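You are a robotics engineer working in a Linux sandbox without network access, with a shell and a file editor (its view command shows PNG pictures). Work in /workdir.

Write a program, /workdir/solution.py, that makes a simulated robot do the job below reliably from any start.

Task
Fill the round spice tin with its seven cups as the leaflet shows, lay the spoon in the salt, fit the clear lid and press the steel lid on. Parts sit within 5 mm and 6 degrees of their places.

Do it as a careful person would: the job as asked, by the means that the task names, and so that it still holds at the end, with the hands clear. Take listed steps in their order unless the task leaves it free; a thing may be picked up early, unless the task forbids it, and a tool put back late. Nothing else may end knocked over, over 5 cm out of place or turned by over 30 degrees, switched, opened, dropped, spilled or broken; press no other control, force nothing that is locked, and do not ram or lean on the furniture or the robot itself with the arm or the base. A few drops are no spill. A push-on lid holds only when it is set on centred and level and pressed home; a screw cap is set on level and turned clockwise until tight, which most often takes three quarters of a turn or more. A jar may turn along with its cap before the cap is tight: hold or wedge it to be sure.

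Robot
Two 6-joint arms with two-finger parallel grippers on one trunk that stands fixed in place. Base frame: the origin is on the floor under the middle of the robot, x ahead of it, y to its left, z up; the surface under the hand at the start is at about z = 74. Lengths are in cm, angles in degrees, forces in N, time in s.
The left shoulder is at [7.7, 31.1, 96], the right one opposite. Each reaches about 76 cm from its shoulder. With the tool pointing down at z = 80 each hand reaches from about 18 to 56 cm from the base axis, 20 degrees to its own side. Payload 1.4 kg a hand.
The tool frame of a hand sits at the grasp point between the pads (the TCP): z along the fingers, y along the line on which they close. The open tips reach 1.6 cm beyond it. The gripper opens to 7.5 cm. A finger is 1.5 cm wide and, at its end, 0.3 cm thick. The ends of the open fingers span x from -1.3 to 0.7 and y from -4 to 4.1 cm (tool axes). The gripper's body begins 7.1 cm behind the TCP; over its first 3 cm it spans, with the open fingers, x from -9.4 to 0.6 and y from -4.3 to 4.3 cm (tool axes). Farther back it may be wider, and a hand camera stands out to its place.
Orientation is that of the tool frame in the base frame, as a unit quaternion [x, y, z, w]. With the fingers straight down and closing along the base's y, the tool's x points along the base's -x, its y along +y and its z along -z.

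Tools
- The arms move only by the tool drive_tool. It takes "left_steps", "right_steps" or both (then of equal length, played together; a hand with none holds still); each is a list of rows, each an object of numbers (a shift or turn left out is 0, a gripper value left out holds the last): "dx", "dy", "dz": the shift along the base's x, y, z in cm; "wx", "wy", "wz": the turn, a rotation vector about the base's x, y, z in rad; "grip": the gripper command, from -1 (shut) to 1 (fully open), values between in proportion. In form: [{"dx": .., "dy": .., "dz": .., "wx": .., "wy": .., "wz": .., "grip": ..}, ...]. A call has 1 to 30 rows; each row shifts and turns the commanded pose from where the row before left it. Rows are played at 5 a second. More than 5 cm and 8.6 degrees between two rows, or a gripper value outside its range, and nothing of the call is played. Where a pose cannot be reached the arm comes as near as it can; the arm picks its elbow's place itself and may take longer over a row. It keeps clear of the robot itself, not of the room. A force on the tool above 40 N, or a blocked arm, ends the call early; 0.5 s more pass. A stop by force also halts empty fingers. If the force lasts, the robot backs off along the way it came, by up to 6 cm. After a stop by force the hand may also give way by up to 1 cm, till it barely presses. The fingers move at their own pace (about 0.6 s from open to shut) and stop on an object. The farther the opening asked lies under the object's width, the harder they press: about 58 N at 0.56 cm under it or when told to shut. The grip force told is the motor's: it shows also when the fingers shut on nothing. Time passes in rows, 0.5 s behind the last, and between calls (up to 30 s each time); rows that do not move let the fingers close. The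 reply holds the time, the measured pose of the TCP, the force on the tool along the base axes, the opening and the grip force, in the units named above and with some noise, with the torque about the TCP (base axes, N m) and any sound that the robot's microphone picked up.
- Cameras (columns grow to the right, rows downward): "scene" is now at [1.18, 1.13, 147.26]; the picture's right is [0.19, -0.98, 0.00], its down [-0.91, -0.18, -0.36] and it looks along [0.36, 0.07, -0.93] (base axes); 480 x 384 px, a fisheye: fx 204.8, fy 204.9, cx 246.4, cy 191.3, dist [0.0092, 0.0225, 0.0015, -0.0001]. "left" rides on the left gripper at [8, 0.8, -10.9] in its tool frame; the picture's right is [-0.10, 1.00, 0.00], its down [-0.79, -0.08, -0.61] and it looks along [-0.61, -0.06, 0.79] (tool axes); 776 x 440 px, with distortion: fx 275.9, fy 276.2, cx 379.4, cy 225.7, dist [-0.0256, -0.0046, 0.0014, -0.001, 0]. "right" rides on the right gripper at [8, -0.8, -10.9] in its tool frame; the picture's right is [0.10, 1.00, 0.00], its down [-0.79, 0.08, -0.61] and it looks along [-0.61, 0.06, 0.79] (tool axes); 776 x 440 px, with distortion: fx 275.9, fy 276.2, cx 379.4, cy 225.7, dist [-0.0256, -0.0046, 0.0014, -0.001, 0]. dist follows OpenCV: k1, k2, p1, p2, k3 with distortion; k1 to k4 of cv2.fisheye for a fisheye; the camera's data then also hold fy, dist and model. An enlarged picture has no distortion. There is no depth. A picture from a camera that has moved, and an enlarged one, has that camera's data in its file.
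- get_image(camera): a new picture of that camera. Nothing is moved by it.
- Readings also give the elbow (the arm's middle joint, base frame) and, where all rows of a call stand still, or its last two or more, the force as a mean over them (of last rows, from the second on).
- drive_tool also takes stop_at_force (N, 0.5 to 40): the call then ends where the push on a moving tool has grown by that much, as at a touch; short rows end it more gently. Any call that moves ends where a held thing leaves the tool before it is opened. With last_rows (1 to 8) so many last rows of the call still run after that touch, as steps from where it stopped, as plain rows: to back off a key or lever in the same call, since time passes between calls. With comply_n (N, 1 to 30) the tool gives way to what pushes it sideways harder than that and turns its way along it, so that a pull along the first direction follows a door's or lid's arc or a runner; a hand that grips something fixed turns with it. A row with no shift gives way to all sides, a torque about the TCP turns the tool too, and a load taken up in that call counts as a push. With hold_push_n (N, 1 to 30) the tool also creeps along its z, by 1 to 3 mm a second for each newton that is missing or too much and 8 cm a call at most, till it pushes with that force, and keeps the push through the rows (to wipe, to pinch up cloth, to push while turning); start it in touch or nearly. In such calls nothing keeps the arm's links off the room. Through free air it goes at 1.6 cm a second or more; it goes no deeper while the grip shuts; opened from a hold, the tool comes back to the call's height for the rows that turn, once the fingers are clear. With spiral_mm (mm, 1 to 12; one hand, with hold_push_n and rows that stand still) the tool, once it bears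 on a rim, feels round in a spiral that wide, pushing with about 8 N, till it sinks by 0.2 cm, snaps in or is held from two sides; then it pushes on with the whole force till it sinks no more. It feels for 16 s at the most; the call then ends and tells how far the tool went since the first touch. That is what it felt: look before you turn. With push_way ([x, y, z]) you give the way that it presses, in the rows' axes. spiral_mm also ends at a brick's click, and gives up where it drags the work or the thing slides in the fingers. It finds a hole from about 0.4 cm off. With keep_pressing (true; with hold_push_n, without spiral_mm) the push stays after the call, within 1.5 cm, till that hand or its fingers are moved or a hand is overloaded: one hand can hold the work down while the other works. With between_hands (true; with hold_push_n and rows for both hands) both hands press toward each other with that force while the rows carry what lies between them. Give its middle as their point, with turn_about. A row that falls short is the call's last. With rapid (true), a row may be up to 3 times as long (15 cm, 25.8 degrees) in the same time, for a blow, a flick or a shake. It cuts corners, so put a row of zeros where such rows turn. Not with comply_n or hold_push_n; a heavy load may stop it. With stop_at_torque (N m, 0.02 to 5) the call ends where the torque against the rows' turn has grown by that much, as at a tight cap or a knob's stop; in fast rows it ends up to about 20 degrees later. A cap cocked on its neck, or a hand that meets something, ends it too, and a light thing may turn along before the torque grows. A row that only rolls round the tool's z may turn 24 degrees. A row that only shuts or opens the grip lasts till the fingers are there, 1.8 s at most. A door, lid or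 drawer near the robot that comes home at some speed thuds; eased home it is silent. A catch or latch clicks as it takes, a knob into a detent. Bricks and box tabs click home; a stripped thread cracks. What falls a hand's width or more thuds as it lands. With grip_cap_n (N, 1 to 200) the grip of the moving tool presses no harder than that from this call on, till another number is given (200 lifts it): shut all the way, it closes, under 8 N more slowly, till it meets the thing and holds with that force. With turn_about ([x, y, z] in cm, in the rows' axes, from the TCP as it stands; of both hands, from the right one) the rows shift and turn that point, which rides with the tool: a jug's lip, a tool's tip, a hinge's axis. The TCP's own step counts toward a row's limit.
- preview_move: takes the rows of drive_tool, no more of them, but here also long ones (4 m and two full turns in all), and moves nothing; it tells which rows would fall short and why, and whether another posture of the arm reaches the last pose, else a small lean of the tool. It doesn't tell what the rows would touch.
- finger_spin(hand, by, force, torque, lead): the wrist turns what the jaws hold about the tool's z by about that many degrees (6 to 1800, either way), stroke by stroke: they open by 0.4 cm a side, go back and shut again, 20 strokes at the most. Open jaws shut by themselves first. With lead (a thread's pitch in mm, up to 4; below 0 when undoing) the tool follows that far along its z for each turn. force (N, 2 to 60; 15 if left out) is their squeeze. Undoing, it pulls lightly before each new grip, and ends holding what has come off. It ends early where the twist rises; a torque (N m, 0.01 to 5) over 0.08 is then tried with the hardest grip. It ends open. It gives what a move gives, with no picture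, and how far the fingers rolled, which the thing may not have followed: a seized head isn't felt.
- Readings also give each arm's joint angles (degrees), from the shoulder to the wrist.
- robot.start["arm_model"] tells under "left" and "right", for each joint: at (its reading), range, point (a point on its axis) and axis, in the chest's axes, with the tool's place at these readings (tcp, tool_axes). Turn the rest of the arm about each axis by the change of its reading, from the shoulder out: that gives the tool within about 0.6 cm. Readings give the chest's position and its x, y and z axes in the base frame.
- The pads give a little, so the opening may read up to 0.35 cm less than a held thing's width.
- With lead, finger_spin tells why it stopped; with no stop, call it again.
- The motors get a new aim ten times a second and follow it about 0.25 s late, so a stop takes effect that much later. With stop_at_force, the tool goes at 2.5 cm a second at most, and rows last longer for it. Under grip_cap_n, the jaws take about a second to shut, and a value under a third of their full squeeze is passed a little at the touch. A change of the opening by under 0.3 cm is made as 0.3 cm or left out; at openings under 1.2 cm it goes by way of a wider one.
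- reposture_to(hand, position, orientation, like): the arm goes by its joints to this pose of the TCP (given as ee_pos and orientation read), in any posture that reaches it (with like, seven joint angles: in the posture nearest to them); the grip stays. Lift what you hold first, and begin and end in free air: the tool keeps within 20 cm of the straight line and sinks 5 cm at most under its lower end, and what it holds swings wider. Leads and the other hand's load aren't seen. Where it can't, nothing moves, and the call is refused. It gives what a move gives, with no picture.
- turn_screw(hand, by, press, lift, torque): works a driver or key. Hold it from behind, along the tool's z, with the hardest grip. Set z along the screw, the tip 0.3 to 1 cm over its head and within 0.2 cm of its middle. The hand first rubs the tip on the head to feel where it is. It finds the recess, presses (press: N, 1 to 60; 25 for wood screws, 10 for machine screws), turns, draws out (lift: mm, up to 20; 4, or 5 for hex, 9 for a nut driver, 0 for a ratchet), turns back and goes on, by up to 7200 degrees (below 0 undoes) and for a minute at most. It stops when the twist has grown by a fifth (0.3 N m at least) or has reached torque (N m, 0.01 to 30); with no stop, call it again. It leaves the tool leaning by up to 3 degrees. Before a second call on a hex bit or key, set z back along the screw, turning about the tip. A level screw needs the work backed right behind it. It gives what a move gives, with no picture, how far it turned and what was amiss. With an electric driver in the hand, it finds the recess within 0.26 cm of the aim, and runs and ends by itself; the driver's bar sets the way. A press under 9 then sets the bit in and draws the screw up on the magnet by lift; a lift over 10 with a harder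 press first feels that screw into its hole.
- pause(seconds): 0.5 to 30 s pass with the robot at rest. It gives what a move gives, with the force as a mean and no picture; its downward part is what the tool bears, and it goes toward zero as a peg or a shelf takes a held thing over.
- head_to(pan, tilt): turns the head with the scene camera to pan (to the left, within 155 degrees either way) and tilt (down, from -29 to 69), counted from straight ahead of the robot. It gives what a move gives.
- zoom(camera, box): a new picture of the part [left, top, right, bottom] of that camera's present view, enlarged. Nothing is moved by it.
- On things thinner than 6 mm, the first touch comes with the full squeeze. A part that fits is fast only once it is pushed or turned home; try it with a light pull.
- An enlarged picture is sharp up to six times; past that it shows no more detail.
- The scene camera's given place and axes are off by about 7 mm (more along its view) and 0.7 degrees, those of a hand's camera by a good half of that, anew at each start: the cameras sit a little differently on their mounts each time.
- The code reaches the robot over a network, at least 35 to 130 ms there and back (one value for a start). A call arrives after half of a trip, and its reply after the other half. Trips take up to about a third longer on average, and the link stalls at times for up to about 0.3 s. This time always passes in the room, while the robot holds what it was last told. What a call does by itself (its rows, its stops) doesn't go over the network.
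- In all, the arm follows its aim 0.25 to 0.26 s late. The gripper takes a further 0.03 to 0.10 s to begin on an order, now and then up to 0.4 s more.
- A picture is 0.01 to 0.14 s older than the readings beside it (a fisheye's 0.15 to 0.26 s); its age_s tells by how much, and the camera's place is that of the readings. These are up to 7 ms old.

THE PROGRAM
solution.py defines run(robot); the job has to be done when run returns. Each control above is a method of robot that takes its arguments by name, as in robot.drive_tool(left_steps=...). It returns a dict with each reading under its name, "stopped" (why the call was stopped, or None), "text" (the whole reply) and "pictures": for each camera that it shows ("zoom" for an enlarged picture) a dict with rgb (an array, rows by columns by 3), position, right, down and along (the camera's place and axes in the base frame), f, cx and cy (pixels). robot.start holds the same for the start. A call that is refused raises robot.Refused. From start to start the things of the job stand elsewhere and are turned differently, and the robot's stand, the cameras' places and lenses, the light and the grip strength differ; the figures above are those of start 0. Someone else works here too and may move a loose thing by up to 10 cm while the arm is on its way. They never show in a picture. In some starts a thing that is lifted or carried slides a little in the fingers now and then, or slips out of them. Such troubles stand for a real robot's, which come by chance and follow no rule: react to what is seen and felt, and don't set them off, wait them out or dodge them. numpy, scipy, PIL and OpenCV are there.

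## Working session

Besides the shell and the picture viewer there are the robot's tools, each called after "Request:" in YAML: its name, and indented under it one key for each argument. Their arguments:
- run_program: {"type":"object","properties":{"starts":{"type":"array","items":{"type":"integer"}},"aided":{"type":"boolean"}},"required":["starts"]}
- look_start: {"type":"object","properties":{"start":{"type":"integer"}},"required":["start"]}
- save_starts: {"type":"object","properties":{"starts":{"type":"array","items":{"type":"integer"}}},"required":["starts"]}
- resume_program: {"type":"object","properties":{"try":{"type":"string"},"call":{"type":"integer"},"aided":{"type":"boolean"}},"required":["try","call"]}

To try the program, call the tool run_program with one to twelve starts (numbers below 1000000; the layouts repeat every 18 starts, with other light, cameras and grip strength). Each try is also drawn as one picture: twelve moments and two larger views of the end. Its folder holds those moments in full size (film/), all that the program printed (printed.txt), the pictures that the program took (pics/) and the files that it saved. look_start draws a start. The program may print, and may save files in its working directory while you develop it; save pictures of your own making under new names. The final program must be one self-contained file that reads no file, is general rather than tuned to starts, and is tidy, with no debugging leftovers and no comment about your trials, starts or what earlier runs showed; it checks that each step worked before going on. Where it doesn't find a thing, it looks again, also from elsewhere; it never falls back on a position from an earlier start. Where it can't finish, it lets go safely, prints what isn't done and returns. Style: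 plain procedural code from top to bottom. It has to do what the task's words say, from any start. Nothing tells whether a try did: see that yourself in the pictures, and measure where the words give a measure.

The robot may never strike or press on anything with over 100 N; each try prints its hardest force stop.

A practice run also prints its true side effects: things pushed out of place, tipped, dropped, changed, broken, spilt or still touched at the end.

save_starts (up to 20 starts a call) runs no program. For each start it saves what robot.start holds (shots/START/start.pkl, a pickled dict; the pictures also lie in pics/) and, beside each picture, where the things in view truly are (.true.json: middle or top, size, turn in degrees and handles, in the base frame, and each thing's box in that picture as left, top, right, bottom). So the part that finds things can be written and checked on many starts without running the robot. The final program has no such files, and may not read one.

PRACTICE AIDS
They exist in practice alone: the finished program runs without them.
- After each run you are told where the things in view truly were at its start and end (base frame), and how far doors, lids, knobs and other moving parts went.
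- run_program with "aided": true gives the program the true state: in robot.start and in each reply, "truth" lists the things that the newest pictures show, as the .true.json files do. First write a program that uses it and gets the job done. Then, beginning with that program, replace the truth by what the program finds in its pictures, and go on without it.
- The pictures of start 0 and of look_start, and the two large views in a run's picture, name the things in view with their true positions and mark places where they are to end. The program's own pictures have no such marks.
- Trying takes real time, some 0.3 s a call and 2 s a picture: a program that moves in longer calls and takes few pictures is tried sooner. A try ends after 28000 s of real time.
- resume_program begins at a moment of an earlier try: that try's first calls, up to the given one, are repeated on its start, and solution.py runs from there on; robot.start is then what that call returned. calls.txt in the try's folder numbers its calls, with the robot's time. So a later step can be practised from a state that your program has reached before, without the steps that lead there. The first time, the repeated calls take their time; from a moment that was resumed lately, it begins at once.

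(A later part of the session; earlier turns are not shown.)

```bash
cd /workdir && cat src/30_hand.py src/22_things.py src/20_vision.py
```

```text
# ---------------------------------------------------------------- the hand's camera

def hand_view(w, arm, points):
    """An enlarged picture of these points by the hand's camera."""
    pos, rot = pose_of(arm)
    picture = zoom_on(w, arm["hand"], pos + rot @ arm["eye"], arm["axes"] @ rot.T, points)
    arm["rot"] = camera_axes(picture).T @ arm["axes"]
    arm["pos"] = picture["position"] - arm["rot"] @ arm["eye_as_read"]
    pos, rot = pose_of(arm)
    view = new_view(picture, pos + rot @ arm["eye"], arm["axes"] @ rot.T)
    keep(view)  #DBG
    return view


def finger_thickness(back):
    """How thick a finger is, this far back from its end."""
    return np.maximum(END_THICK + THICKENS * back, 0.42 * back - 0.2)


def finger_outline(gap):
    """The edges of both fingertips, in tool axes."""
    corners = np.array([[EDGE_X, gap / 2 + END_THICK + 1.6 * THICKENS, END_Z - 1.6],
                        [EDGE_X, gap / 2 + END_THICK, END_Z], [EDGE_X, gap / 2, END_Z],
                        [EDGE_X - END_WIDTH, gap / 2, END_Z], [EDGE_X - END_WIDTH - WIDENS, gap / 2, END_Z - 1]])
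    one = np.concatenate([line(a, b, count) for a, b, count in zip(corners, corners[1:], (10, 6, 6, 6))])
    return np.r_[one, one * [1, -1, 1]]


def sight_fingers(w, arm):
    """Find where the camera sits on the hand from the outline of the open fingertips."""
    pos, rot = pose_of(arm)
    outline = finger_outline(arm["gap"])
    points = outline[:, 0]
    view = hand_view(w, arm, pos + np.r_[points * [1, 1.35, 1] + [1.5, 0, 1], points - [1.5, 0, 1]] @ rot.T)
    view.update(eye=arm["eye_as_read"], axes=arm["axes"], tones=cv2.GaussianBlur(view["tones"], (0, 0), 1.0))
    across = unit(project(view, points + 0.01 * outline[:, 1]) - project(view, points))[:, ::-1] * [2.5, -2.5]
    arm["fingers"].append((view, points, across))

    def score(shifts):
        total = 0
        for seen, edge, out in arm["fingers"]:
            px = project(seen, edge - shifts[:, None])
            step = np.linalg.norm(sample(seen["tones"], px + out) - sample(seen["tones"], px - out), axis=-1)
            total = total + (step / (step + 0.6)).mean(1)
        return total

    shift = climb(score, [1.3, 1.3, 1.3])
    arm["eye"] = arm["eye_as_read"] + shift
    view["marks"].append((project(view, points - shift) - view["middle"], np.ones(len(points), bool)))  #DBG
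    dbg("fingers", arm["hand"], shift, score(shift[None]) / len(arm["fingers"]))  #DBG


def correct(arm, seen, known):
    """Set the hand's pose right: what seemed to lie at one pose lies at another."""
    fix = known["rot"] @ seen["rot"].T
    dbg("   fix", (known["centre"] - seen["centre"]), np.degrees(turn_vector(fix)), "cover %.2f" % seen.get("cover", 0))  #DBG
    arm["offset"] = known["centre"] + fix @ (pose_of(arm)[0] - seen["centre"]) - arm["pos"]
    arm["tilt"] = fix @ arm["tilt"]


def locate(w, arm, thing, reach, tilt):
    """Tie the hand's pose to a thing whose place is known. Tells whether the thing was seen."""
    limits = np.r_[reach, reach, 0.7 * reach + 0.1, tilt * thing["turns"]]
    seen = fit_thing(hand_view(w, arm, around(thing, limits)), thing, limits)
    if seen["cover"] > thing["least"]:
        correct(arm, seen, thing)
    else: dbg("NOT SEEN", seen["cover"], seen["centre"] - thing["centre"])  #DBG
    return seen["cover"] > thing["least"]


def tin_and_cups(w, arm):
    """The tin's rim and as much of its cups' rims as the hand's camera can see, as one thing."""
    pos, rot = pose_of(arm)
    tin, eye = w["tin"], pos + rot @ arm["eye"]
    rims = [rim_in_sight(w, cup, eye) for cup in w["cups"].values() if in_tin(w, cup["centre"])]
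    ring_begun = any(apart(rim[:, 0].mean(0), tin["centre"]) > CUP_R for rim in rims if len(rim) > 15)
    return dict(tin, outline=moved(np.concatenate([outline_of(tin)] + rims), np.eye(3), -tin["centre"]), least=0.44,
                turns=np.array([1, 1, ring_begun]))


def held_thing(arm):
    pos, rot = pose_of(arm)
    return dict(arm["hold"], centre=pos + rot @ arm["hold"]["centre"], rot=rot @ arm["hold"]["rot"])


def holding(arm):
    return arm["loaded"] and abs(arm["gap"] + 0.1 - arm["hold"]["width"]) < 0.4


def behind_fingers(arm, points):
    """Which points, given in tool axes, the fingers hide from the hand's camera or all but touch."""
    rays = points + np.linspace(0, 0.6, 60)[:, None, None] * (arm["eye"] - points)
    inset, out, back = EDGE_X - rays[..., 0], np.abs(rays[..., 1]) - arm["gap"] / 2, END_Z - rays[..., 2]
    return ((back > 0) & (inset > 0) & (inset < END_WIDTH + WIDENS * back)
            & (out > -0.1) & (out < finger_thickness(back))).any(0)


def sight_held(w, arm):
    """See how the thing lies in the fingers, if need be by a wider search. Tells whether it is there."""
    if not holding(arm):
        return False
    for limits in (arm["hold"]["slides"], 2 * arm["hold"]["slides"]):
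        view = hand_view(w, arm, around(held_thing(arm), limits))
        pos, rot = pose_of(arm)
        seen = fit_thing(view, held_thing(arm), limits, lambda points: behind_fingers(arm, (points - pos) @ rot))
        dbg("   held", (seen["centre"] - pos) @ rot - arm["hold"]["centre"], np.degrees(turn_vector(arm["hold"]["rot"].T @ rot.T @ seen["rot"])), "cover %.2f" % seen["cover"], arm["gap"])  #DBG
        if seen["cover"] > seen["least_held"]:
            arm["hold"] = dict(seen, centre=(seen["centre"] - pos) @ rot, rot=rot.T @ seen["rot"])
            break
    return True


# ---------------------------------------------------------------- things
# A thing is a dict with its "outline", its "centre" (the middle of its top) and its turn "rot".

def polygon(corners, spacing):
    corners = np.array(corners, float)
    return np.concatenate([line(a, b, int(size(b - a) / spacing) + 1) for a, b in zip(corners, corners[1:])])


def kind(outline, least, least_held=0, slides=None, turns=(1, 1, 0), seen_from=None):
    """least, least_held: the share of the outline that a picture must bear out. slides: how far the
    thing may move in the fingers, along and about its axes. turns: how well a turn about each axis
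    shows. seen_from: gives the outline for a camera's place, where it depends on that."""
    return {"outline": outline, "least": least, "least_held": least_held, "slides": np.array(slides),
            "turns": np.array(turns), "seen_from": seen_from, "pivot": ZERO}


HANDLE = polygon([[x, y * HANDLE_HALF, 0] for x, y in ((BOWL_R, -1), (HANDLE_END, -1), (HANDLE_END, 1), (BOWL_R, 1))], 0.1)
FOOT = polygon([[HANDLE_END, y * HANDLE_HALF, z * SPOON_H] for y, z in ((-1, 0), (-1, -1), (1, -1), (1, 0))], 0.12)
BOWL = np.concatenate([ring(z * UP, UP, r, 0, 40) for r, z in ((BOWL_R + 0.01, 0), (0.91, -0.62), (0.56, -SPOON_H))])
DISC, BEVEL, SKIRT = ring(ZERO, UP, 8.74, 0, 130), ring(-0.33 * UP, UP, 9.06, 0, 130), ring(-1.33 * UP, UP, 9.06, 0, 70)


def spoon_from(eye):
    """The spoon's top and, from near by, as much of the bowl's silhouette and the foot as its handle lets show."""
    if size(eye) > 40:
        return np.r_[ring(ZERO, UP, BOWL_R - 0.04, 0.1, 28), HANDLE]
    bowl = BOWL[:, 0]
    flat = (bowl - eye) @ np.transpose(basis(unit(eye))) / ((eye - bowl) @ unit(eye))[:, None]
    hull = bowl[cv2.convexHull(np.float32(flat), returnPoints=False)[:, 0]]
    below = np.r_[polygon(np.r_[hull, hull[:1]], 0.15), FOOT]
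    x, y, z = below[:, 0].T
    share = z / np.minimum(z - eye[2], -0.1)
    x, y = x + share * (eye[0] - x), y + share * (eye[1] - y)
    covered = (z > -0.05) | (x > 0) & (x < HANDLE_END) & (np.abs(y) < HANDLE_HALF + 0.05)
    return np.r_[ring(ZERO, UP, BOWL_R - 0.04, 0.1, 64), HANDLE, below[~covered]]


def steel_lid_from(eye):
    """The lid's top, and its bevel and skirt where they face the camera."""
    return np.concatenate([DISC] + [edge[dot(unit(level(edge[:, 0])) + rise * UP, eye - edge[:, 0]) >= 0]
                                    for edge, rise in ((BEVEL, 0.6), (SKIRT, -0.2))])


KINDS = {
    "cup": kind(ring(ZERO, UP, CUP_R - CUP_WALL / 2, CUP_WALL, 60), 0.4, 0.7, (0.8, 0.2, 0.8, 5, 14, 0)),
    "tin": kind(ring(ZERO, UP, TIN_R - TIN_WALL / 2, TIN_WALL, 150), 0.33),
    "clear lid": kind(ring(ZERO, UP, 8.22, 0.46, 120), 0.35, 0.5, (0.8, 0.4, 0.8, 5, 10, 0)),
    "steel lid": kind(np.r_[DISC, BEVEL, SKIRT], 0.35, 0.5, (0.8, 0.4, 0.8, 5, 10, 0), seen_from=steel_lid_from),
    "board": kind(polygon(BOARD_HALF * np.sqrt(2) * heading(np.arange(45, 406, 90)), 1.4), 0.3),
    "spoon": kind(np.r_[BOWL, HANDLE, FOOT], 0.42, 0.5, (0.9, 0.2, 0.6, 10, 12, 0), (0.4, 0.4, 1), spoon_from)}


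def new_thing(name, centre, rot=np.eye(3)):
    return dict(KINDS[name], centre=np.array(centre, float), rot=rot)


def outline_of(thing):
    return moved(thing["outline"], thing["rot"], thing["centre"])


def tilt_of(thing):
    return angle(thing["rot"][:, 2], UP)


def around(thing, limits):
    """Points that a picture must hold to show a thing anywhere within these limits."""
    points = thing["outline"][::3, 0]
    reach = np.add(limits[:3], 0.4 + np.abs(points).max() * np.radians(limits[5]))
    corners = reach * [[x, y, z] for x in (-1, 1) for y in (-1, 1) for z in (-0.7, 0.7)]
    return thing["centre"] + (points[:, None] + corners).reshape(-1, 3) @ thing["rot"].T


def fit_thing(view, thing, limits, hidden=None):
    """The thing as the picture shows it, within limits along its own axes and about its pivot.
    hidden tells which points to leave out."""
    view, pivot = cropped(view, around(thing, limits)), thing["pivot"]
    eye = (view["eye"] - thing["centre"]) @ thing["rot"]
    outline = thing["seen_from"](eye) if thing["seen_from"] else thing["outline"]
    if hidden:
        outline = outline[~hidden(thing["centre"] + outline[:, 0] @ thing["rot"].T)]
    view.update(eye=eye - pivot, axes=view["axes"] @ thing["rot"])
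    rot, shift, cover = fit_outline(view, moved(outline, np.eye(3), -pivot), limits)
    return dict(thing, centre=thing["centre"] + thing["rot"] @ (pivot + shift - rot @ pivot), rot=thing["rot"] @ rot,
                cover=cover)


# ---------------------------------------------------------------- pictures

def camera_axes(picture):
    return Rotation.from_matrix([picture[key] for key in ("right", "down", "along")]).as_matrix()


def tones(rgb):
    """Brightness and two colour differences, on a log scale so that the light matters little."""
    mix = np.float32([[0.33, -1, 0.6], [0.34, 0, -1.2], [0.33, 1, 0.6]])
    return np.log(rgb.astype(np.float32) + 14) @ mix


def new_view(picture, eye, axes):
    return {"rgb": picture["rgb"], "tones": cv2.GaussianBlur(tones(picture["rgb"]), (0, 0), 0.7),
            "edges": None, "eye": eye, "axes": axes, "f": picture["f"], "middle": np.array([picture["cx"], picture["cy"]])}


def project(view, points):
    p = (points - view["eye"]) @ view["axes"].T
    return view["middle"] + view["f"] * p[..., :2] / np.maximum(p[..., 2:], 1e-3)


def in_view(view, px, margin=0):
    return ((px >= margin) & (px <= np.array(view["rgb"].shape[1::-1]) - 1 - margin)).all(-1)


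def sample(image, px):
    px = np.clip(px, -1e4, 1e4).astype(np.float32)
    return cv2.remap(image, px[..., 0], px[..., 1], cv2.INTER_LINEAR, borderMode=cv2.BORDER_REPLICATE)


def zoom_on(w, camera, eye, axes, points):
    """An enlarged picture that holds these points, for a camera at this pose."""
    lens = w["lens"][camera]
    p = (points - eye) @ axes.T
    off = np.maximum(np.linalg.norm(p[:, :2], axis=1), 1e-6)
    theta = np.arctan2(off, p[:, 2])
    spread = theta * (1 + 0.02 * theta ** 2) if camera == "scene" else np.tan(np.minimum(theta, 1.3))
    px = [lens["cx"], lens["cy"]] + lens["f"] * p[:, :2] * (spread / off)[:, None]
    whole = np.array(lens["rgb"].shape[1::-1], float)
    px = np.clip(px, 0, whole)
    half = np.clip((px.max(0) - px.min(0)) / 2, 24, whole / 2)
    half = np.clip(half, half.max() / 1.75, whole / 2)
    middle = np.clip((px.max(0) + px.min(0)) / 2, half, whole - half)
    box = [int(v) for v in np.r_[np.ceil(middle - half), np.floor(middle + half)]]
    return listen(w, w["robot"].zoom(camera=camera, box=box))["pictures"]["zoom"]


def cropped(view, points):
    px = np.clip(project(view, points), 0, view["rgb"].shape[1::-1])
    left, top = np.minimum(px.min(0), np.array(view["rgb"].shape[1::-1]) - 16).astype(int)
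    right, bottom = np.maximum(px.max(0), [left + 16, top + 16]).astype(int)
    view.setdefault("marks", [])  #DBG
    part = dict(view, middle=view["middle"] - [left, top], edges=None)
    part.update({key: view[key][top:bottom, left:right] for key in ("rgb", "tones")})
    return part


def tone_at(view, points):
    return np.median(sample(view["tones"], project(view, points)[None])[0], 0)


def edge_maps(view):
    """At half size and for 8 directions across: how clearly a sharp edge passes each pixel."""
    if view["edges"] is None:
        sharp = view["tones"] - cv2.GaussianBlur(view["tones"], (0, 0), 2.5)
        gx, gy = cv2.Sobel(sharp, -1, 1, 0) / 4, cv2.Sobel(sharp, -1, 0, 1) / 4
        xx, xy, yy = (cv2.pyrDown((a * b) @ np.ones(3, np.float32)) for a, b in ((gx, gx), (gx, gy), (gy, gy)))
        grain = 0.02 + 2 * cv2.blur(np.sqrt(np.maximum((xx + yy) / 2 - np.hypot((xx - yy) / 2, xy), 0)), (7, 7))
        edges, (v, u) = [], np.mgrid[-3:4, -3:4]
        for c, s, _ in heading(np.arange(8) * 22.5):
            line = np.exp(-(c * u + s * v) ** 2 - (c * v - s * u) ** 2 / 12)
            across = float(2 * (c * c - s * s)) * (xx - yy) + float(8 * c * s) * xy - xx - yy
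            edges.append(np.sqrt(np.maximum(cv2.filter2D(across, -1, line / line.sum()), 0)))
        edges = np.array(edges)
        view["edges"] = np.float32(edges / (edges + grain))
    return view["edges"]


def way_of(across):
    return np.round(np.arctan2(across[:, 1], across[:, 0]) * 8 / np.pi).astype(int) % 8


def widened(maps, pixels):
    box = (int(pixels) | 1,) * 2
    return np.array([cv2.blur(cv2.dilate(m, np.ones(box, np.uint8)), box) for m in maps])


def edge_profiles(view, px, across, offsets):
    """How clearly an edge passes at these offsets from each point."""
    spots, along = px[:, None] + offsets[:, None] * across[:, None], across[:, None, ::-1] * [1, -1]
    tone = sum(sample(view["tones"], spots + k * along) for k in range(-3, 4, 2)) / 4
    step = np.roll(tone, -3, 1) - np.roll(tone, 3, 1)
    step[:, :3] = step[:, -3:] = 0
    step = np.maximum(np.linalg.norm(step, axis=-1) - np.linalg.norm(np.median(step, 1, keepdims=True), axis=-1), 0)
    peak = cv2.dilate(step, np.ones((1, 11), np.uint8)) + 1e-6
    return (step / peak) ** 3 * peak ** 2 / (peak ** 2 + 0.05 ** 2) * in_view(view, spots, 3)


# ---------------------------------------------------------------- fitting outlines to pictures
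# An outline is an array of points by 3 by 3: each point, the line's direction there, and half the
# width of the line, if it is a band with two edges such as the top of a thin wall.

def ring(centre, normal, radius, band=0.0, count=72):
    out = circle(np.zeros(3), normal, 1, count)
    return np.stack([centre + radius * out, np.cross(normal, out), band / 2 * out], 1)


def line(a, b, count):
    return np.array([[a + (b - a) * (k + 0.5) / count, unit(b - a), np.zeros(3)] for k in range(count)])


def moved(outline, rot, shift):
    result = outline @ rot.T
    result[:, 0] += shift
    return result


def edges_of(view, outline):
    """The outline's edges that are in view: (their points, offsets in pixels, directions across)."""
    outline = outline[in_view(view, project(view, outline[:, 0]), 4)]
    points = outline[:, 0]
    px = project(view, points)
    across = unit(project(view, points + 0.01 * outline[:, 1]) - px)[:, ::-1] * [1, -1]
    half = np.abs(dot(project(view, points + outline[:, 2]) - px, across))
    band = outline[:, 2].any(1)
    half = (np.maximum(half, 1.1) * band)[:, None] * across
    return np.r_[points, points[band]], np.r_[half, -half[band]], np.r_[across, across[band]]


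def fit_outline(view, outline, limits):
    """The turn and the shift that lay an outline on the picture's edges, and the share of it that the
    picture then bears out. limits: 3 in cm and 3 in degrees, along and about the outline's axes."""
    rng, limits = np.random.default_rng(0), np.r_[limits[:3], np.radians(limits[3:])] + 1e-6
    points, beside, across = edges_of(view, outline)
    if len(points) < 16:
        return np.eye(3), np.zeros(3), 0.0

    def pixels(x, points):
        x = x * limits
        return project(view, x[:, None, :3] + points @ turn(x[:, 3:]).transpose(0, 2, 1))

    def slopes(x):
        return dot(pixels(x + 1e-3 * np.eye(6), points) - pixels(x[None], points), across) / 1e-3

    def improve(x, score, spread, rounds):
        """Random steps, each of which moves the outline by about so many pixels."""
        for _ in range(rounds):
            y = x[:, None] + rng.normal(size=(len(x), 32, 6)) / np.hypot(gains / spread, 4) @ modes
            y[:, 0] = x
            s = (score(y.reshape(-1, 6)).reshape(len(x), -1) - 0.01 * dot(y, y) - (np.abs(y) > 1.3).any(-1))
            x = y[np.arange(len(x)), s.argmax(1)]
        return x[np.argsort(-s.max(1))], s.max()

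    def rough(x):
        px = np.clip((pixels(x, points[few]) + beside[few]) / 2 + 0.5, 0, np.array(maps.shape[:0:-1]) - 1).astype(int)
        return maps[way, px[..., 1], px[..., 0]].mean(1)

    _, gains, modes = np.linalg.svd(slopes(np.zeros(6)).T / np.sqrt(len(points)), full_matrices=False)
    few = np.unique(np.linspace(0, len(points) - 1, 91).astype(int))
    way, slack = way_of(across[few]), 2.0
    while np.prod(np.maximum(gains / slack, 1)) > 400:
        slack *= 1.6
    x, maps = rng.uniform(-1, 1, (6000, 6)), widened(edge_maps(view), slack)
    x[0] = 0
    x = x[np.argsort(0.01 * dot(x, x) - rough(x))[:64]]
    while slack > 1.9:
        maps = widened(edge_maps(view), slack)
        x = improve(x, rough, slack / 3, 3)[0][:max(len(x) * 2 // 3, 12)]
        slack /= 1.6

    def polish(x0, spreads):
        points, beside, across = edges
        profiles = edge_profiles(view, pixels(x0[None], points)[0] + beside, across, np.arange(-40, 41) / 4)
        slope, x = slopes(x0), np.tile(x0, (6, 1))
        for spread in spreads:
            smooth = cv2.GaussianBlur(profiles, (21, 1), 0.5 + 2 * spread)
            x, best = improve(x, lambda y: smooth[np.arange(len(points)), np.clip(
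                40.5 + 4 * (y - x0) @ slope, 0, 80).astype(int)].mean(1), spread, 3)
        return best, x[0], profiles[np.arange(len(points)), np.clip(40.5 + 4 * (x[0] - x0) @ slope, 0, 80).astype(int)]

    def renew(x):
        rot, shift = turn(x[3:] * limits[3:]), x[:3] * limits[:3]
        points, beside, across = edges_of(view, moved(outline, rot, shift))
        return (points - shift) @ rot, beside, across

    edges = points, beside, across = renew(x[0])
    if len(points) < 16:
        return np.eye(3), np.zeros(3), 0.0
    x = max((polish(start, (1.5, 0.8, 0.4)) for start in x[:6]), key=lambda result: result[0])[1]
    _, x, clear = polish(x, (0.5, 0.25, 0.12, 0.06))
    view.setdefault("marks", []).append((pixels(x[None], points)[0] + beside - view["middle"], clear > 0.25))  #DBG
    return turn(x[3:] * limits[3:]), x[:3] * limits[:3], float(np.minimum(2 * clear, 1).mean())
```

View /tmp/a.png

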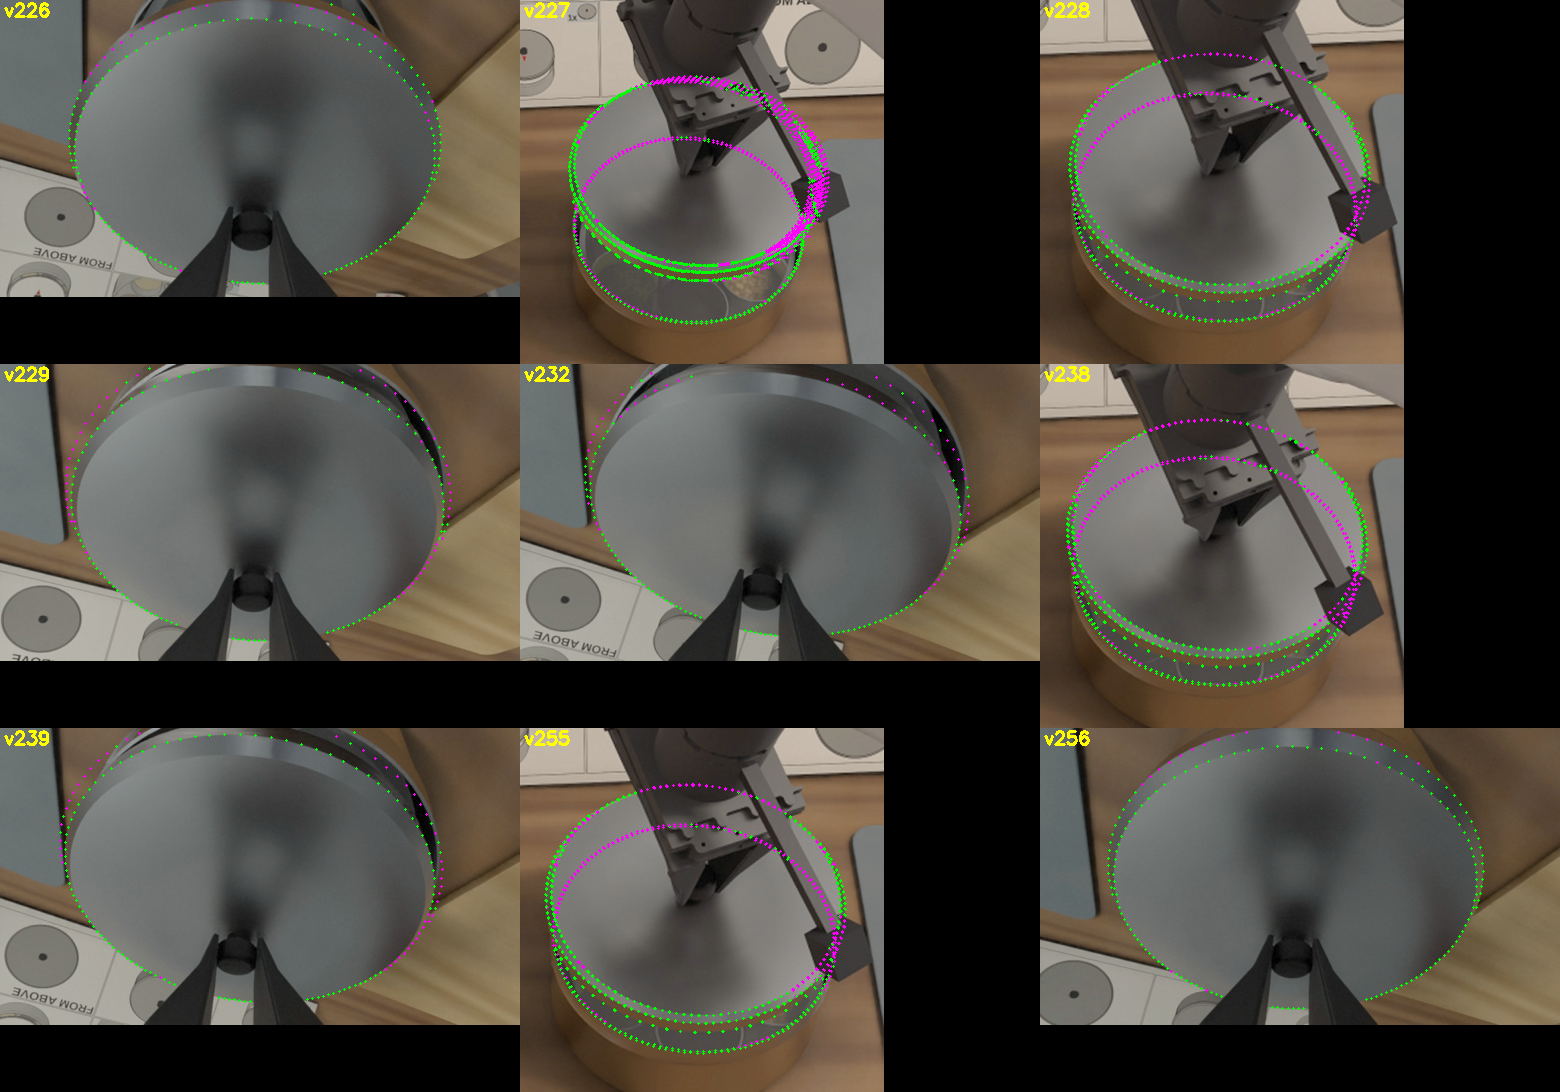

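```bash
cd /workdir && awk '$1>1361 && $1<1380 || $1>1400 && $1<1422 || $1>1498 && $1<1532' runs/030_start67/log.txt | grep -E " go |stage|creep" | sed -E 's/ +/ /g' | cut -c1-120; cat src/10_base.py | sed -n 1,175p
```

```text
1361.2 v226 go 0 [0.06 0.03 0. ] 0.15
1362.5 v226 creep [-0.09 0.07 -0.08] [-2.6 -1.2 -2.4]
1362.5 v227 stage 6.50 0.15 est [ 52.32 -10.83 88.09]
1362.5 v227 go 0 [0.04 0.04 0. ] 0.13
1365.3 v227 creep [0. 0.18 0.05] [ 0.7 -0.3 -2.2]
1366.5 v227 creep [ 0.09 -0.05 0.06] [-4.2 -2.3 -1.8]
1367.7 v227 creep [-0.1 0.11 0.01] [ 0.5 1.5 -0.6]
1367.7 v228 stage 3.30 0.09 est [ 52.39 -10.91 84.63]
1373.4 v228 go 4 [-0.08 0.1 -0.03] 0.13
1374.3 v228 creep [-0.23 -0.02 -0.09] [-4.8 -2. -1.9]
1375.3 v228 creep [-0.21 -0.15 -0.57] [ 3.3 0.8 -0.2]
1376.4 v228 creep [-0.24 -0.12 -0.74] [4.6 1.5 4.1]
1377.6 v228 creep [-0.26 -0.11 -1.07] [3. 0.4 7.3]
1378.8 v229 creep [ 0.03 0.04 -0.35] [ 3.1 -1.8 9.3]
1379.8 v229 creep [ 0.04 0.07 -0.7 ] [ 1.4 -2.3 11.1]
1400.1 v234 go 0 [0.02 0.23 0.02] 0.23
1401.3 v234 creep [ 0.09 0.01 -0.04] [-3.6 -2.6 -2. ]
1401.3 v235 stage 6.50 0.57 est [ 52.97 -10.84 87.6 ]
1403.9 v235 go 1 [-0.06 0.02 0.03] 0.06
1403.9 v236 stage 6.50 0.22 est [ 52.62 -10.91 87.49]
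1406.7 v236 go 1 [ 0.04 -0.07 -0.14] 0.10
1407.9 v236 creep [-0.07 -0.12 -0.18] [ 0.4 0.4 -1.2]
1409.0 v236 creep [0.05 0.06 0.26] [-10.9 -4.5 -3.1]
1410.0 v236 creep [ 0.03 -0.1 -0.05] [ 0.3 0.3 -1. ]
1410.0 v237 stage 3.30 0.47 est [ 52.08 -10.51 84.93]
1412.8 v237 go 2 [-0.03 0.04 0.07] 0.06
1412.8 v238 stage 3.30 0.07 est [ 52.39 -10.76 84.52]
1418.4 v238 go 4 [-0.28 -0.01 -0.19] 0.29
1419.4 v238 creep [ 0.03 -0.05 -0.13] [-0.3 0.6 0.4]
1420.3 v238 creep [-0.16 0.02 -0.28] [ 1.5 1.8 -1. ]
1421.3 v238 creep [-0.13 -0.15 -0.58] [2.7 0.8 2.8]
1498.6 v250 go 0 [-0.31 -0.05 0. ] 0.32
1499.8 v250 creep [ 0.08 0.02 -0.1 ] [-0.8 -0.7 -1.7]
1499.8 v251 stage 6.50 0.24 est [ 52.34 -10.86 88.2 ]
1499.8 v251 go 0 [0.13 0.08 0. ] 0.15
1502.8 v251 creep [-0.09 0.11 -0.03] [ 2.6 1.9 -1. ]
1504.0 v251 creep [0.08 0.09 0.02] [ 2.3 0.6 -1.4]
1505.1 v251 creep [-0.07 -0.19 -0.19] [-0.6 -0.5 -0.7]
1505.1 v252 stage 3.30 0.16 est [ 52.62 -10.67 84.74]
1508.0 v252 go 2 [-0.05 0.05 0. ] 0.07
1508.0 v253 stage 3.30 0.19 est [ 52.35 -10.75 84.76]
1511.9 v253 go 3 [0.01 0.04 0.08] 0.05
1511.9 v254 stage 3.30 0.15 est [ 52.6 -10.93 84.38]
1515.7 v254 go 3 [-0.01 -0.04 -0.15] 0.07
1515.7 v255 stage 3.30 0.12 est [ 52.51 -10.69 84.69]
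1521.5 v255 go 4 [ 0.05 -0.12 -0.01] 0.13
1526.3 v255 go 4 [-0.07 -0.01 -0.14] 0.09
1527.2 v255 creep [ 0.25 -0.02 0.22] [ 2.2 0.2 -0.1]
1528.2 v255 creep [ 0.21 -0.02 0.07] [5.1 1.9 0.7]
1529.1 v255 creep [ 0.25 -0.01 0.01] [-4.1 -1.6 -1.4]
1530.1 v255 creep [ 0.23 0.09 -0.16] [-0.1 0.4 0.9]
1531.0 v255 creep [ 0.25 -0.07 -0.47] [-4.9 -1.7 2.4]
"""Fill the round spice tin as its leaflet shows, lay the spoon in the salt and put both lids on.

The head camera finds the things. Every grip and every setting down is then steered by the hand's
own camera, which measures the round rims against the fingertips. Lengths are in cm.
"""
import cv2
import numpy as np
from scipy.optimize import linear_sum_assignment
from scipy.spatial.transform import Rotation

UP, ZERO = np.array([0.0, 0.0, 1.0]), np.zeros(3)
HANDS = ("left", "right")
TABLE_Z = 74.0
SURVEY_X, SURVEY_Y = (12, 84), (-88, 56)

# The parts.
CUP_R, CUP_H, CUP_WALL = 2.7, 4.0, 0.14
TIN_R, TIN_H, TIN_WALL, TIN_FLOOR = 8.86, 6.8, 0.11, 0.3
BOARD_HALF, BOARD_H = 14.0, 0.8
LIDS = {"clear lid": {"top": 0.4, "knob": 1.7, "home": -2.1}, "steel lid": {"top": 1.35, "knob": 1.75, "home": 0.45}}
SPICE_TONES = {"salt": (4.9, -0.02, -0.04), "fennel": (4.11, -0.48, -0.5), "chilli": (3.66, -1.23, 0.52),
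               "turmeric": (4.11, -1.69, -0.66), "cumin": (3.68, -0.57, -0.05),
               "coriander": (4.34, -0.5, -0.16), "mustard": (3.34, -0.05, 0.01)}
WOOD = -0.22
SALT_DEPTH = 1.85
KNOB_WIDTH = 2.0
BOWL_R, HANDLE_END, HANDLE_HALF, SPOON_H = 1.05, 3.35, 0.4, 0.9

# The leaflet: the salt first, in the middle; then the ring, by bearing from straight ahead.
RING_R = 5.73
RING = {"fennel": 120, "chilli": 60, "turmeric": 0, "cumin": 300, "coriander": 240, "mustard": 180}
CUPS = ("salt",) + tuple(RING)
SPOON_BEARING = -90

# A finger, in tool axes: its straight edge, its end, and how it widens and thickens from there.
EDGE_X, END_Z, END_WIDTH, END_THICK, WIDENS, THICKENS = 0.7, 1.6, 1.07, 0.3, 0.89, 0.17
OPEN, SPREAD = 7.5, 3.95

# Moving and looking.
HIGH = 89.0
TRUNK_X, TRUNK_H = 15.0, 12.0
SLACK = np.array([0.17, 0.35, 0.1, 0.12, 0.17, 0.2])
STILL = {"dx": 0.0}
HEAD_POSES = ((-3, 56), (12, 50), (-18, 62))


# ---------------------------------------------------------------- geometry

def unit(v):
    v = np.asarray(v, float)
    return v / np.maximum(np.linalg.norm(v, axis=-1, keepdims=True), 1e-12)


def dot(a, b):
    return (a * b).sum(-1)


def size(v):
    return float(np.linalg.norm(v))


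def turn(vector):
    return Rotation.from_rotvec(vector).as_matrix()


def turn_vector(rot):
    return Rotation.from_matrix(rot).as_rotvec()


def angle(a, b):
    return float(np.degrees(np.arccos(np.clip(unit(a) @ unit(b), -1, 1))))


def swing(a, b):
    """The least turn that takes direction a to direction b."""
    return turn(unit(np.cross(a, b)) * np.radians(angle(a, b)))


def heading(degrees):
    a = np.radians(degrees)
    return np.stack([np.cos(a), np.sin(a), 0 * a], -1)


def spin(degrees):
    return turn(np.radians(degrees) * UP)


def bearing(v):
    return float(np.degrees(np.arctan2(v[1], v[0])))


def wrap(degrees):
    return (degrees + 180) % 360 - 180


def level(v):
    return np.asarray(v) * [1, 1, 0]


def basis(normal):
    u = unit(np.cross([0.0, 1.0, 0.0], normal))
    return u, np.cross(normal, u)


def circle(centre, normal, radius, count):
    a = np.arange(count)[:, None] * 2 * np.pi / count
    u, v = basis(normal)
    return centre[..., None, :] + radius * (np.cos(a) * u[..., None, :] + np.sin(a) * v[..., None, :])


def tool_turn(yaw, pitch):
    """The tool pointing down with its camera behind, then pitched ahead and turned to this heading."""
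    ahead, c, s = heading(yaw), np.cos(np.radians(pitch)), np.sin(np.radians(pitch))
    return np.stack([-c * ahead - s * UP, np.cross(UP, ahead), s * ahead - c * UP], -1)


def climb(score, limits):
    """The best point within +-limits, by a random search that narrows."""
    rng = np.random.default_rng(0)
    x = rng.uniform(-1, 1, (12000, len(limits))) * limits
    x = x[np.argsort(-score(x))[:24]]
    for spread in np.geomspace(0.15, 0.007, 14):
        y = x[:, None] + rng.normal(size=(len(x), 30, len(limits))) * limits * spread
        y[:, 0] = x
        s = score(y.reshape(-1, len(limits))).reshape(len(x), -1)
        x = y[np.arange(len(x)), s.argmax(1)]
    return x[s.max(1).argmax()]


# ---------------------------------------------------------------- the arms

def read_arm(model, chest):
    used = [0, 1, 3, 4, 5, 6]
    arm = {key: np.array(model[key], float)[used] for key in ("at", "range", "point", "axis")}
    arm.update(point=arm["point"] + chest, axis=unit(arm["axis"]), home=np.array(model["tcp"]) + chest,
               home_rot=Rotation.from_matrix(np.array(model["tool_axes"]).T).as_matrix())
    tcp, rot, points = forward(arm, [0, 0, 90, 0, 90, 0])
    wrist = np.array([points[4][0], points[4][1], points[5][2]])
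    fore = points[3] - points[2]
    arm.update(shoulder=np.array([*points[0][:2], points[1][2]]), stand_off=points[1][0] - points[0][0],
               upper=size(points[2] - points[1]), fore=size(fore), crank=np.arctan2(fore[2], fore[0]),
               link=wrist[0] - points[3][0], wrist=rot.T @ (wrist - tcp), sense=np.sign(arm["axis"][0][2]))
    return arm


def forward(arm, angles):
    rot, shift, points = np.eye(3), np.zeros(3), []
    for point, axis, at, q in zip(arm["point"], arm["axis"], arm["at"], angles):
        points.append(rot @ point + shift)
        step = turn(rot @ axis * np.radians(q - at))
        rot, shift = step @ rot, step @ (shift - points[-1]) + points[-1]
    return rot @ arm["home"] + shift, rot @ arm["home_rot"], points


def inverse(arm, pos, rot):
    """Joint angles for poses, and the room left to the nearest limit (below 0: out of reach)."""
    wrist = pos + rot @ arm["wrist"] - arm["shoulder"]
    out, z = unit(level(wrist)), rot[..., 2]
    dip = np.arctan2(-z[..., 2], dot(z, out))
    x = dot(wrist, out) - arm["stand_off"] - arm["link"] * np.cos(dip)
    h = wrist[..., 2] + arm["link"] * np.sin(dip)
    a, b, span = arm["upper"], arm["fore"], np.hypot(x, h)
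    bend = np.arccos(np.clip((span ** 2 - a * a - b * b) / (2 * a * b), -1, 1))
    lean = np.arctan2(x, h) - np.arctan2(b * np.sin(bend), a + b * np.cos(bend))
    elbow = bend + arm["crank"]
    under = -np.sin(dip)[..., None] * out - np.cos(dip)[..., None] * UP
    q = np.stack([arm["sense"] * np.arctan2(out[..., 1], out[..., 0]), lean, elbow,
                  dip - lean - elbow + np.pi / 2,
                  np.pi / 2 - arm["sense"] * np.arcsin(np.clip(dot(z, np.cross(UP, out)), -1, 1)),
                  arm["sense"] * np.arctan2(-dot(rot[..., 1], under), dot(rot[..., 0], under))], -1)
    q = np.degrees(q)
    room = np.minimum(q - arm["range"][:, 0], arm["range"][:, 1] - q).min(-1)
    return q, np.minimum(room, 6 * (a + b - span))
```

```bash
cd /workdir && grep -h "lid down\|ON TIN" runs/02[6-9]_*/log.txt runs/030_*/log.txt | sed -E 's/ +/ /g' | cut -c1-130 | grep -A1 "lid down" | grep -v "^--" | head -90; cat src/05_dbg.txt
```

```text
1660.8 v259 lid down [ 0.02 -0.1 0.07] [0.12 0.09] [0.8, -0.6, 1.7]
1691.9 v260 ON TIN 0.93 [-0.09 0.07 -0.04] 0.18 True
1680.8 v233 lid down [-0. -0.09 -0.31] [-0.59 0.14] [-2.4, -0.2, -0.4]
1712.0 v234 ON TIN 0.91 [ 0. -0.05 -0.33] 0.52 True
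1646.8 v273 lid down [ 0.04 0.08 -0.05] [ 0.18 -0.13] [-1.7, -1.8, -1.2]
1681.0 v274 ON TIN 0.65 [2.74 2.69 1.98] 0.39 True
 998.7 v184 lid down [0.02 0.04 0.86] [ 1.93 -0.38] [1.4, -0.3, 4.1]
1001.9 v185 lid down [-0.13 -0.01 0.21] [ 0.14 -0.05] [-0.5, 0.0, 1.4]
1032.4 v186 ON TIN 0.93 [-0.15 0.02 0.02] 0.31 True
1241.2 v195 lid down [ 0. 0.06 -0.14] [-0.01 -0.03] [-0.7, -0.4, -0.8]
1271.4 v196 ON TIN 0.92 [-0.08 0.03 -0.13] 0.43 True
1176.9 v179 lid down [-0.04 0.08 -0. ] [0.15 0.01] [-0.1, -0.2, -0.2]
1205.2 v180 ON TIN 0.90 [-0.09 0.08 -0.01] 0.44 True
1293.2 v190 lid down [-0.11 0.12 0.2 ] [ 0.6 -0.25] [-7.4, -2.9, 1.5]
1323.7 v191 ON TIN 0.93 [-0.15 0.1 0.03] 0.84 True
 941.9 v185 lid down [-0.05 0.05 0.01] [0.17 0.03] [-0.1, -0.2, 0.0]
 972.7 v186 ON TIN 0.89 [-0.08 0.01 -0.09] 0.33 True
1398.8 v206 lid down [ 0.17 -0.12 -0.03] [-0.12 0.18] [7.9, 3.0, 0.7]
1429.1 v207 ON TIN 0.87 [-0.08 0.05 -0.12] 0.49 True
1193.2 v192 lid down [ 0.02 0.06 -0.14] [-0.19 -0.08] [0.8, 0.2, -0.8]
1222.8 v193 ON TIN 0.91 [ 0.03 0.02 -0.26] 0.29 True
1394.7 v210 lid down [ 0.06 0.01 -0.11] [-0.58 -0.03] [1.2, 0.4, -0.1]
1425.5 v211 ON TIN 0.92 [ 0.06 0.04 -0.26] 0.33 True
1377.6 v229 lid down [-0.1 -0.06 1.07] [ 0.56 -1.11] [3.0, 0.4, 7.3]
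1379.8 v230 lid down [-0.09 -0. 0.95] [ 1.31 -1.2 ] [1.4, -2.3, 11.1]
1381.9 v231 lid down [-0.08 0.08 1. ] [ 0.26 -0.96] [-2.4, -4.2, 13.0]
1384.1 v232 lid down [0.07 0.21 0.78] [ 1.96 -1.01] [-2.1, -4.3, 16.6]
1421.3 v239 lid down [0.35 0.12 1.24] [-0.07 -0.47] [2.7, 0.8, 2.8]
1423.5 v240 lid down [0.28 0.2 1.1 ] [ 0.45 -0.63] [-3.3, -2.2, 3.3]
1425.6 v241 lid down [0.3 0.25 1.02] [ 0.64 -0.64] [1.5, -2.2, 8.7]
1427.8 v242 lid down [0.19 0.25 0.97] [-1.01 -1.23] [0.0, -1.7, 10.7]
1465.2 v244 ON TIN 0.62 [-0.17 0.02 -0.15] 1.08 False
1531.0 v256 lid down [-0.19 0.06 0.37] [ 0.44 -0.18] [-4.9, -1.7, 2.4]
1560.6 v257 ON TIN 0.90 [-0.32 0.1 0.27] 0.78 True
1194.8 v201 lid down [ 0.04 -0.04 0.05] [-0.05 -0.1 ] [-3.4, -1.7, -1.8]
1225.8 v202 ON TIN 0.89 [-0.13 0.03 -0.04] 0.32 True
1290.3 v195 lid down [-0.1 -0.05 -0. ] [-0.31 0.1 ] [-7.3, -1.5, 0.7]
1319.1 v196 ON TIN 0.92 [-0.01 0.04 -0.17] 0.25 True
import pickle, time, traceback
np.set_printoptions(precision=2, suppress=True, linewidth=220)
VIEWS = []
LOG = []
WW = {}
def keep(view):
    view["marks"] = []
    d = {k: x for k, x in view.items() if k not in ('tones', 'rgb', 'edges')}
    d['jpg'] = cv2.imencode('.jpg', view['rgb'], [cv2.IMWRITE_JPEG_QUALITY, 93, cv2.IMWRITE_JPEG_SAMPLING_FACTOR, cv2.IMWRITE_JPEG_SAMPLING_FACTOR_444])[1]
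    VIEWS.append(d)
def dbg(*a):
    t = WW['w']['reply']['time'] if WW and 'reply' in WW['w'] else 0
    LOG.append('%6.1f v%-3d ' % (t, len(VIEWS)) + ' '.join(('%.2f' % x if isinstance(x, float) else str(x)) for x in a))
    with open('log.txt', 'a') as f: f.write(LOG[-1] + '\n')
def dump():
    pickle.dump(VIEWS, open('views.pkl', 'wb'))
MODEL = {'left': {'at': [-33.03, 5.07, 0.0, 101.58, 72.81, 90.42, -33.05], 'range': [[-148.0, 173.0], [-88.0, 118.0], [0.0, 0.0], [2.0, 175.0], [-88.0, 88.0], [2.0, 178.0], [-118.0, 118.0]], 'point': [[6.0, 30.0, -4.09], [7.68, 31.09, 0.0], [7.68, 31.09, 0.0], [9.63, 32.36, 26.3], [30.75, 46.09, 25.02], [34.12, 48.28, 17.66], [30.83, 46.17, 14.09]], 'axis': [[0.0, 0.0, -1.0], [-0.545, 0.8384, 0.0], [0.0, 0.0, 0.0], [-0.545, 0.8384, 0.0], [-0.545, 0.8384, 0.0], [0.8384, 0.545, 0.0094], [-0.0039, -0.0112, 0.9999]], 'slides': [False, False, False, False, False, False, False], 'tcp': [26.48, 46.32, 0.98], 'tool_axes': [[-1.0, 0.0003, -0.0039], [0.0003, 0.9999, 0.0112], [0.0039, 0.0112, -0.9999]]}, 'right': {'at': [31.77, 17.0, 0.0, 87.02, 75.86, 89.55, 31.88], 'range': [[-148.0, 173.0], [-88.0, 118.0], [0.0, 0.0], [2.0, 175.0], [-88.0, 88.0], [2.0, 178.0], [-118.0, 118.0]], 'point': [[6.0, -30.0, -4.09], [7.7, -28.94, 0.0], [7.7, -28.94, 0.0], [14.26, -24.88, 25.25], [35.71, -11.6, 25.13], [39.08, -9.52, 17.74], [35.71, -11.57, 14.2]], 'axis': [[0.0, 0.0, 1.0], [-0.5265, 0.8502, 0.0], [0.0, 0.0, 0.0], [-0.5265, 0.8502, 0.0], [-0.5265, 0.8502, 0.0], [-0.8502, -0.5265, -0.002], [-0.0025, 0.0078, -1.0]], 'slides': [False, False, False, False, False, False, False], 'tcp': [31.28, -11.46, 1.11], 'tool_axes': [[-1.0, 0.0019, 0.0025], [0.002, 1.0, 0.0078], [-0.0025, 0.0078, -1.0]]}}
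class Patched:
    def __init__(self, robot):
        self.r = robot
        pics = {}
        for c in ("scene", "left", "right"):
            reply = robot.get_image(camera=c); pics[c] = reply["pictures"][c]
        self.start = dict(robot.start, **robot.pause(seconds=0.5))
        self.start.update(arm_model=MODEL, pictures=pics)
    def __getattr__(self, k): return getattr(self.r, k)
def run(robot):
    try:
        if "arm_model" not in robot.start or len(robot.start.get("pictures", {})) < 3: robot = Patched(robot)
        real_run(robot)
    except BaseException:
        dbg(traceback.format_exc()); print(traceback.format_exc()[-900:])
    import resource
    dbg('END', 'mem', resource.getrusage(resource.RUSAGE_SELF).ru_maxrss // 1024, 'cpu', time.process_time())
    dump()
```

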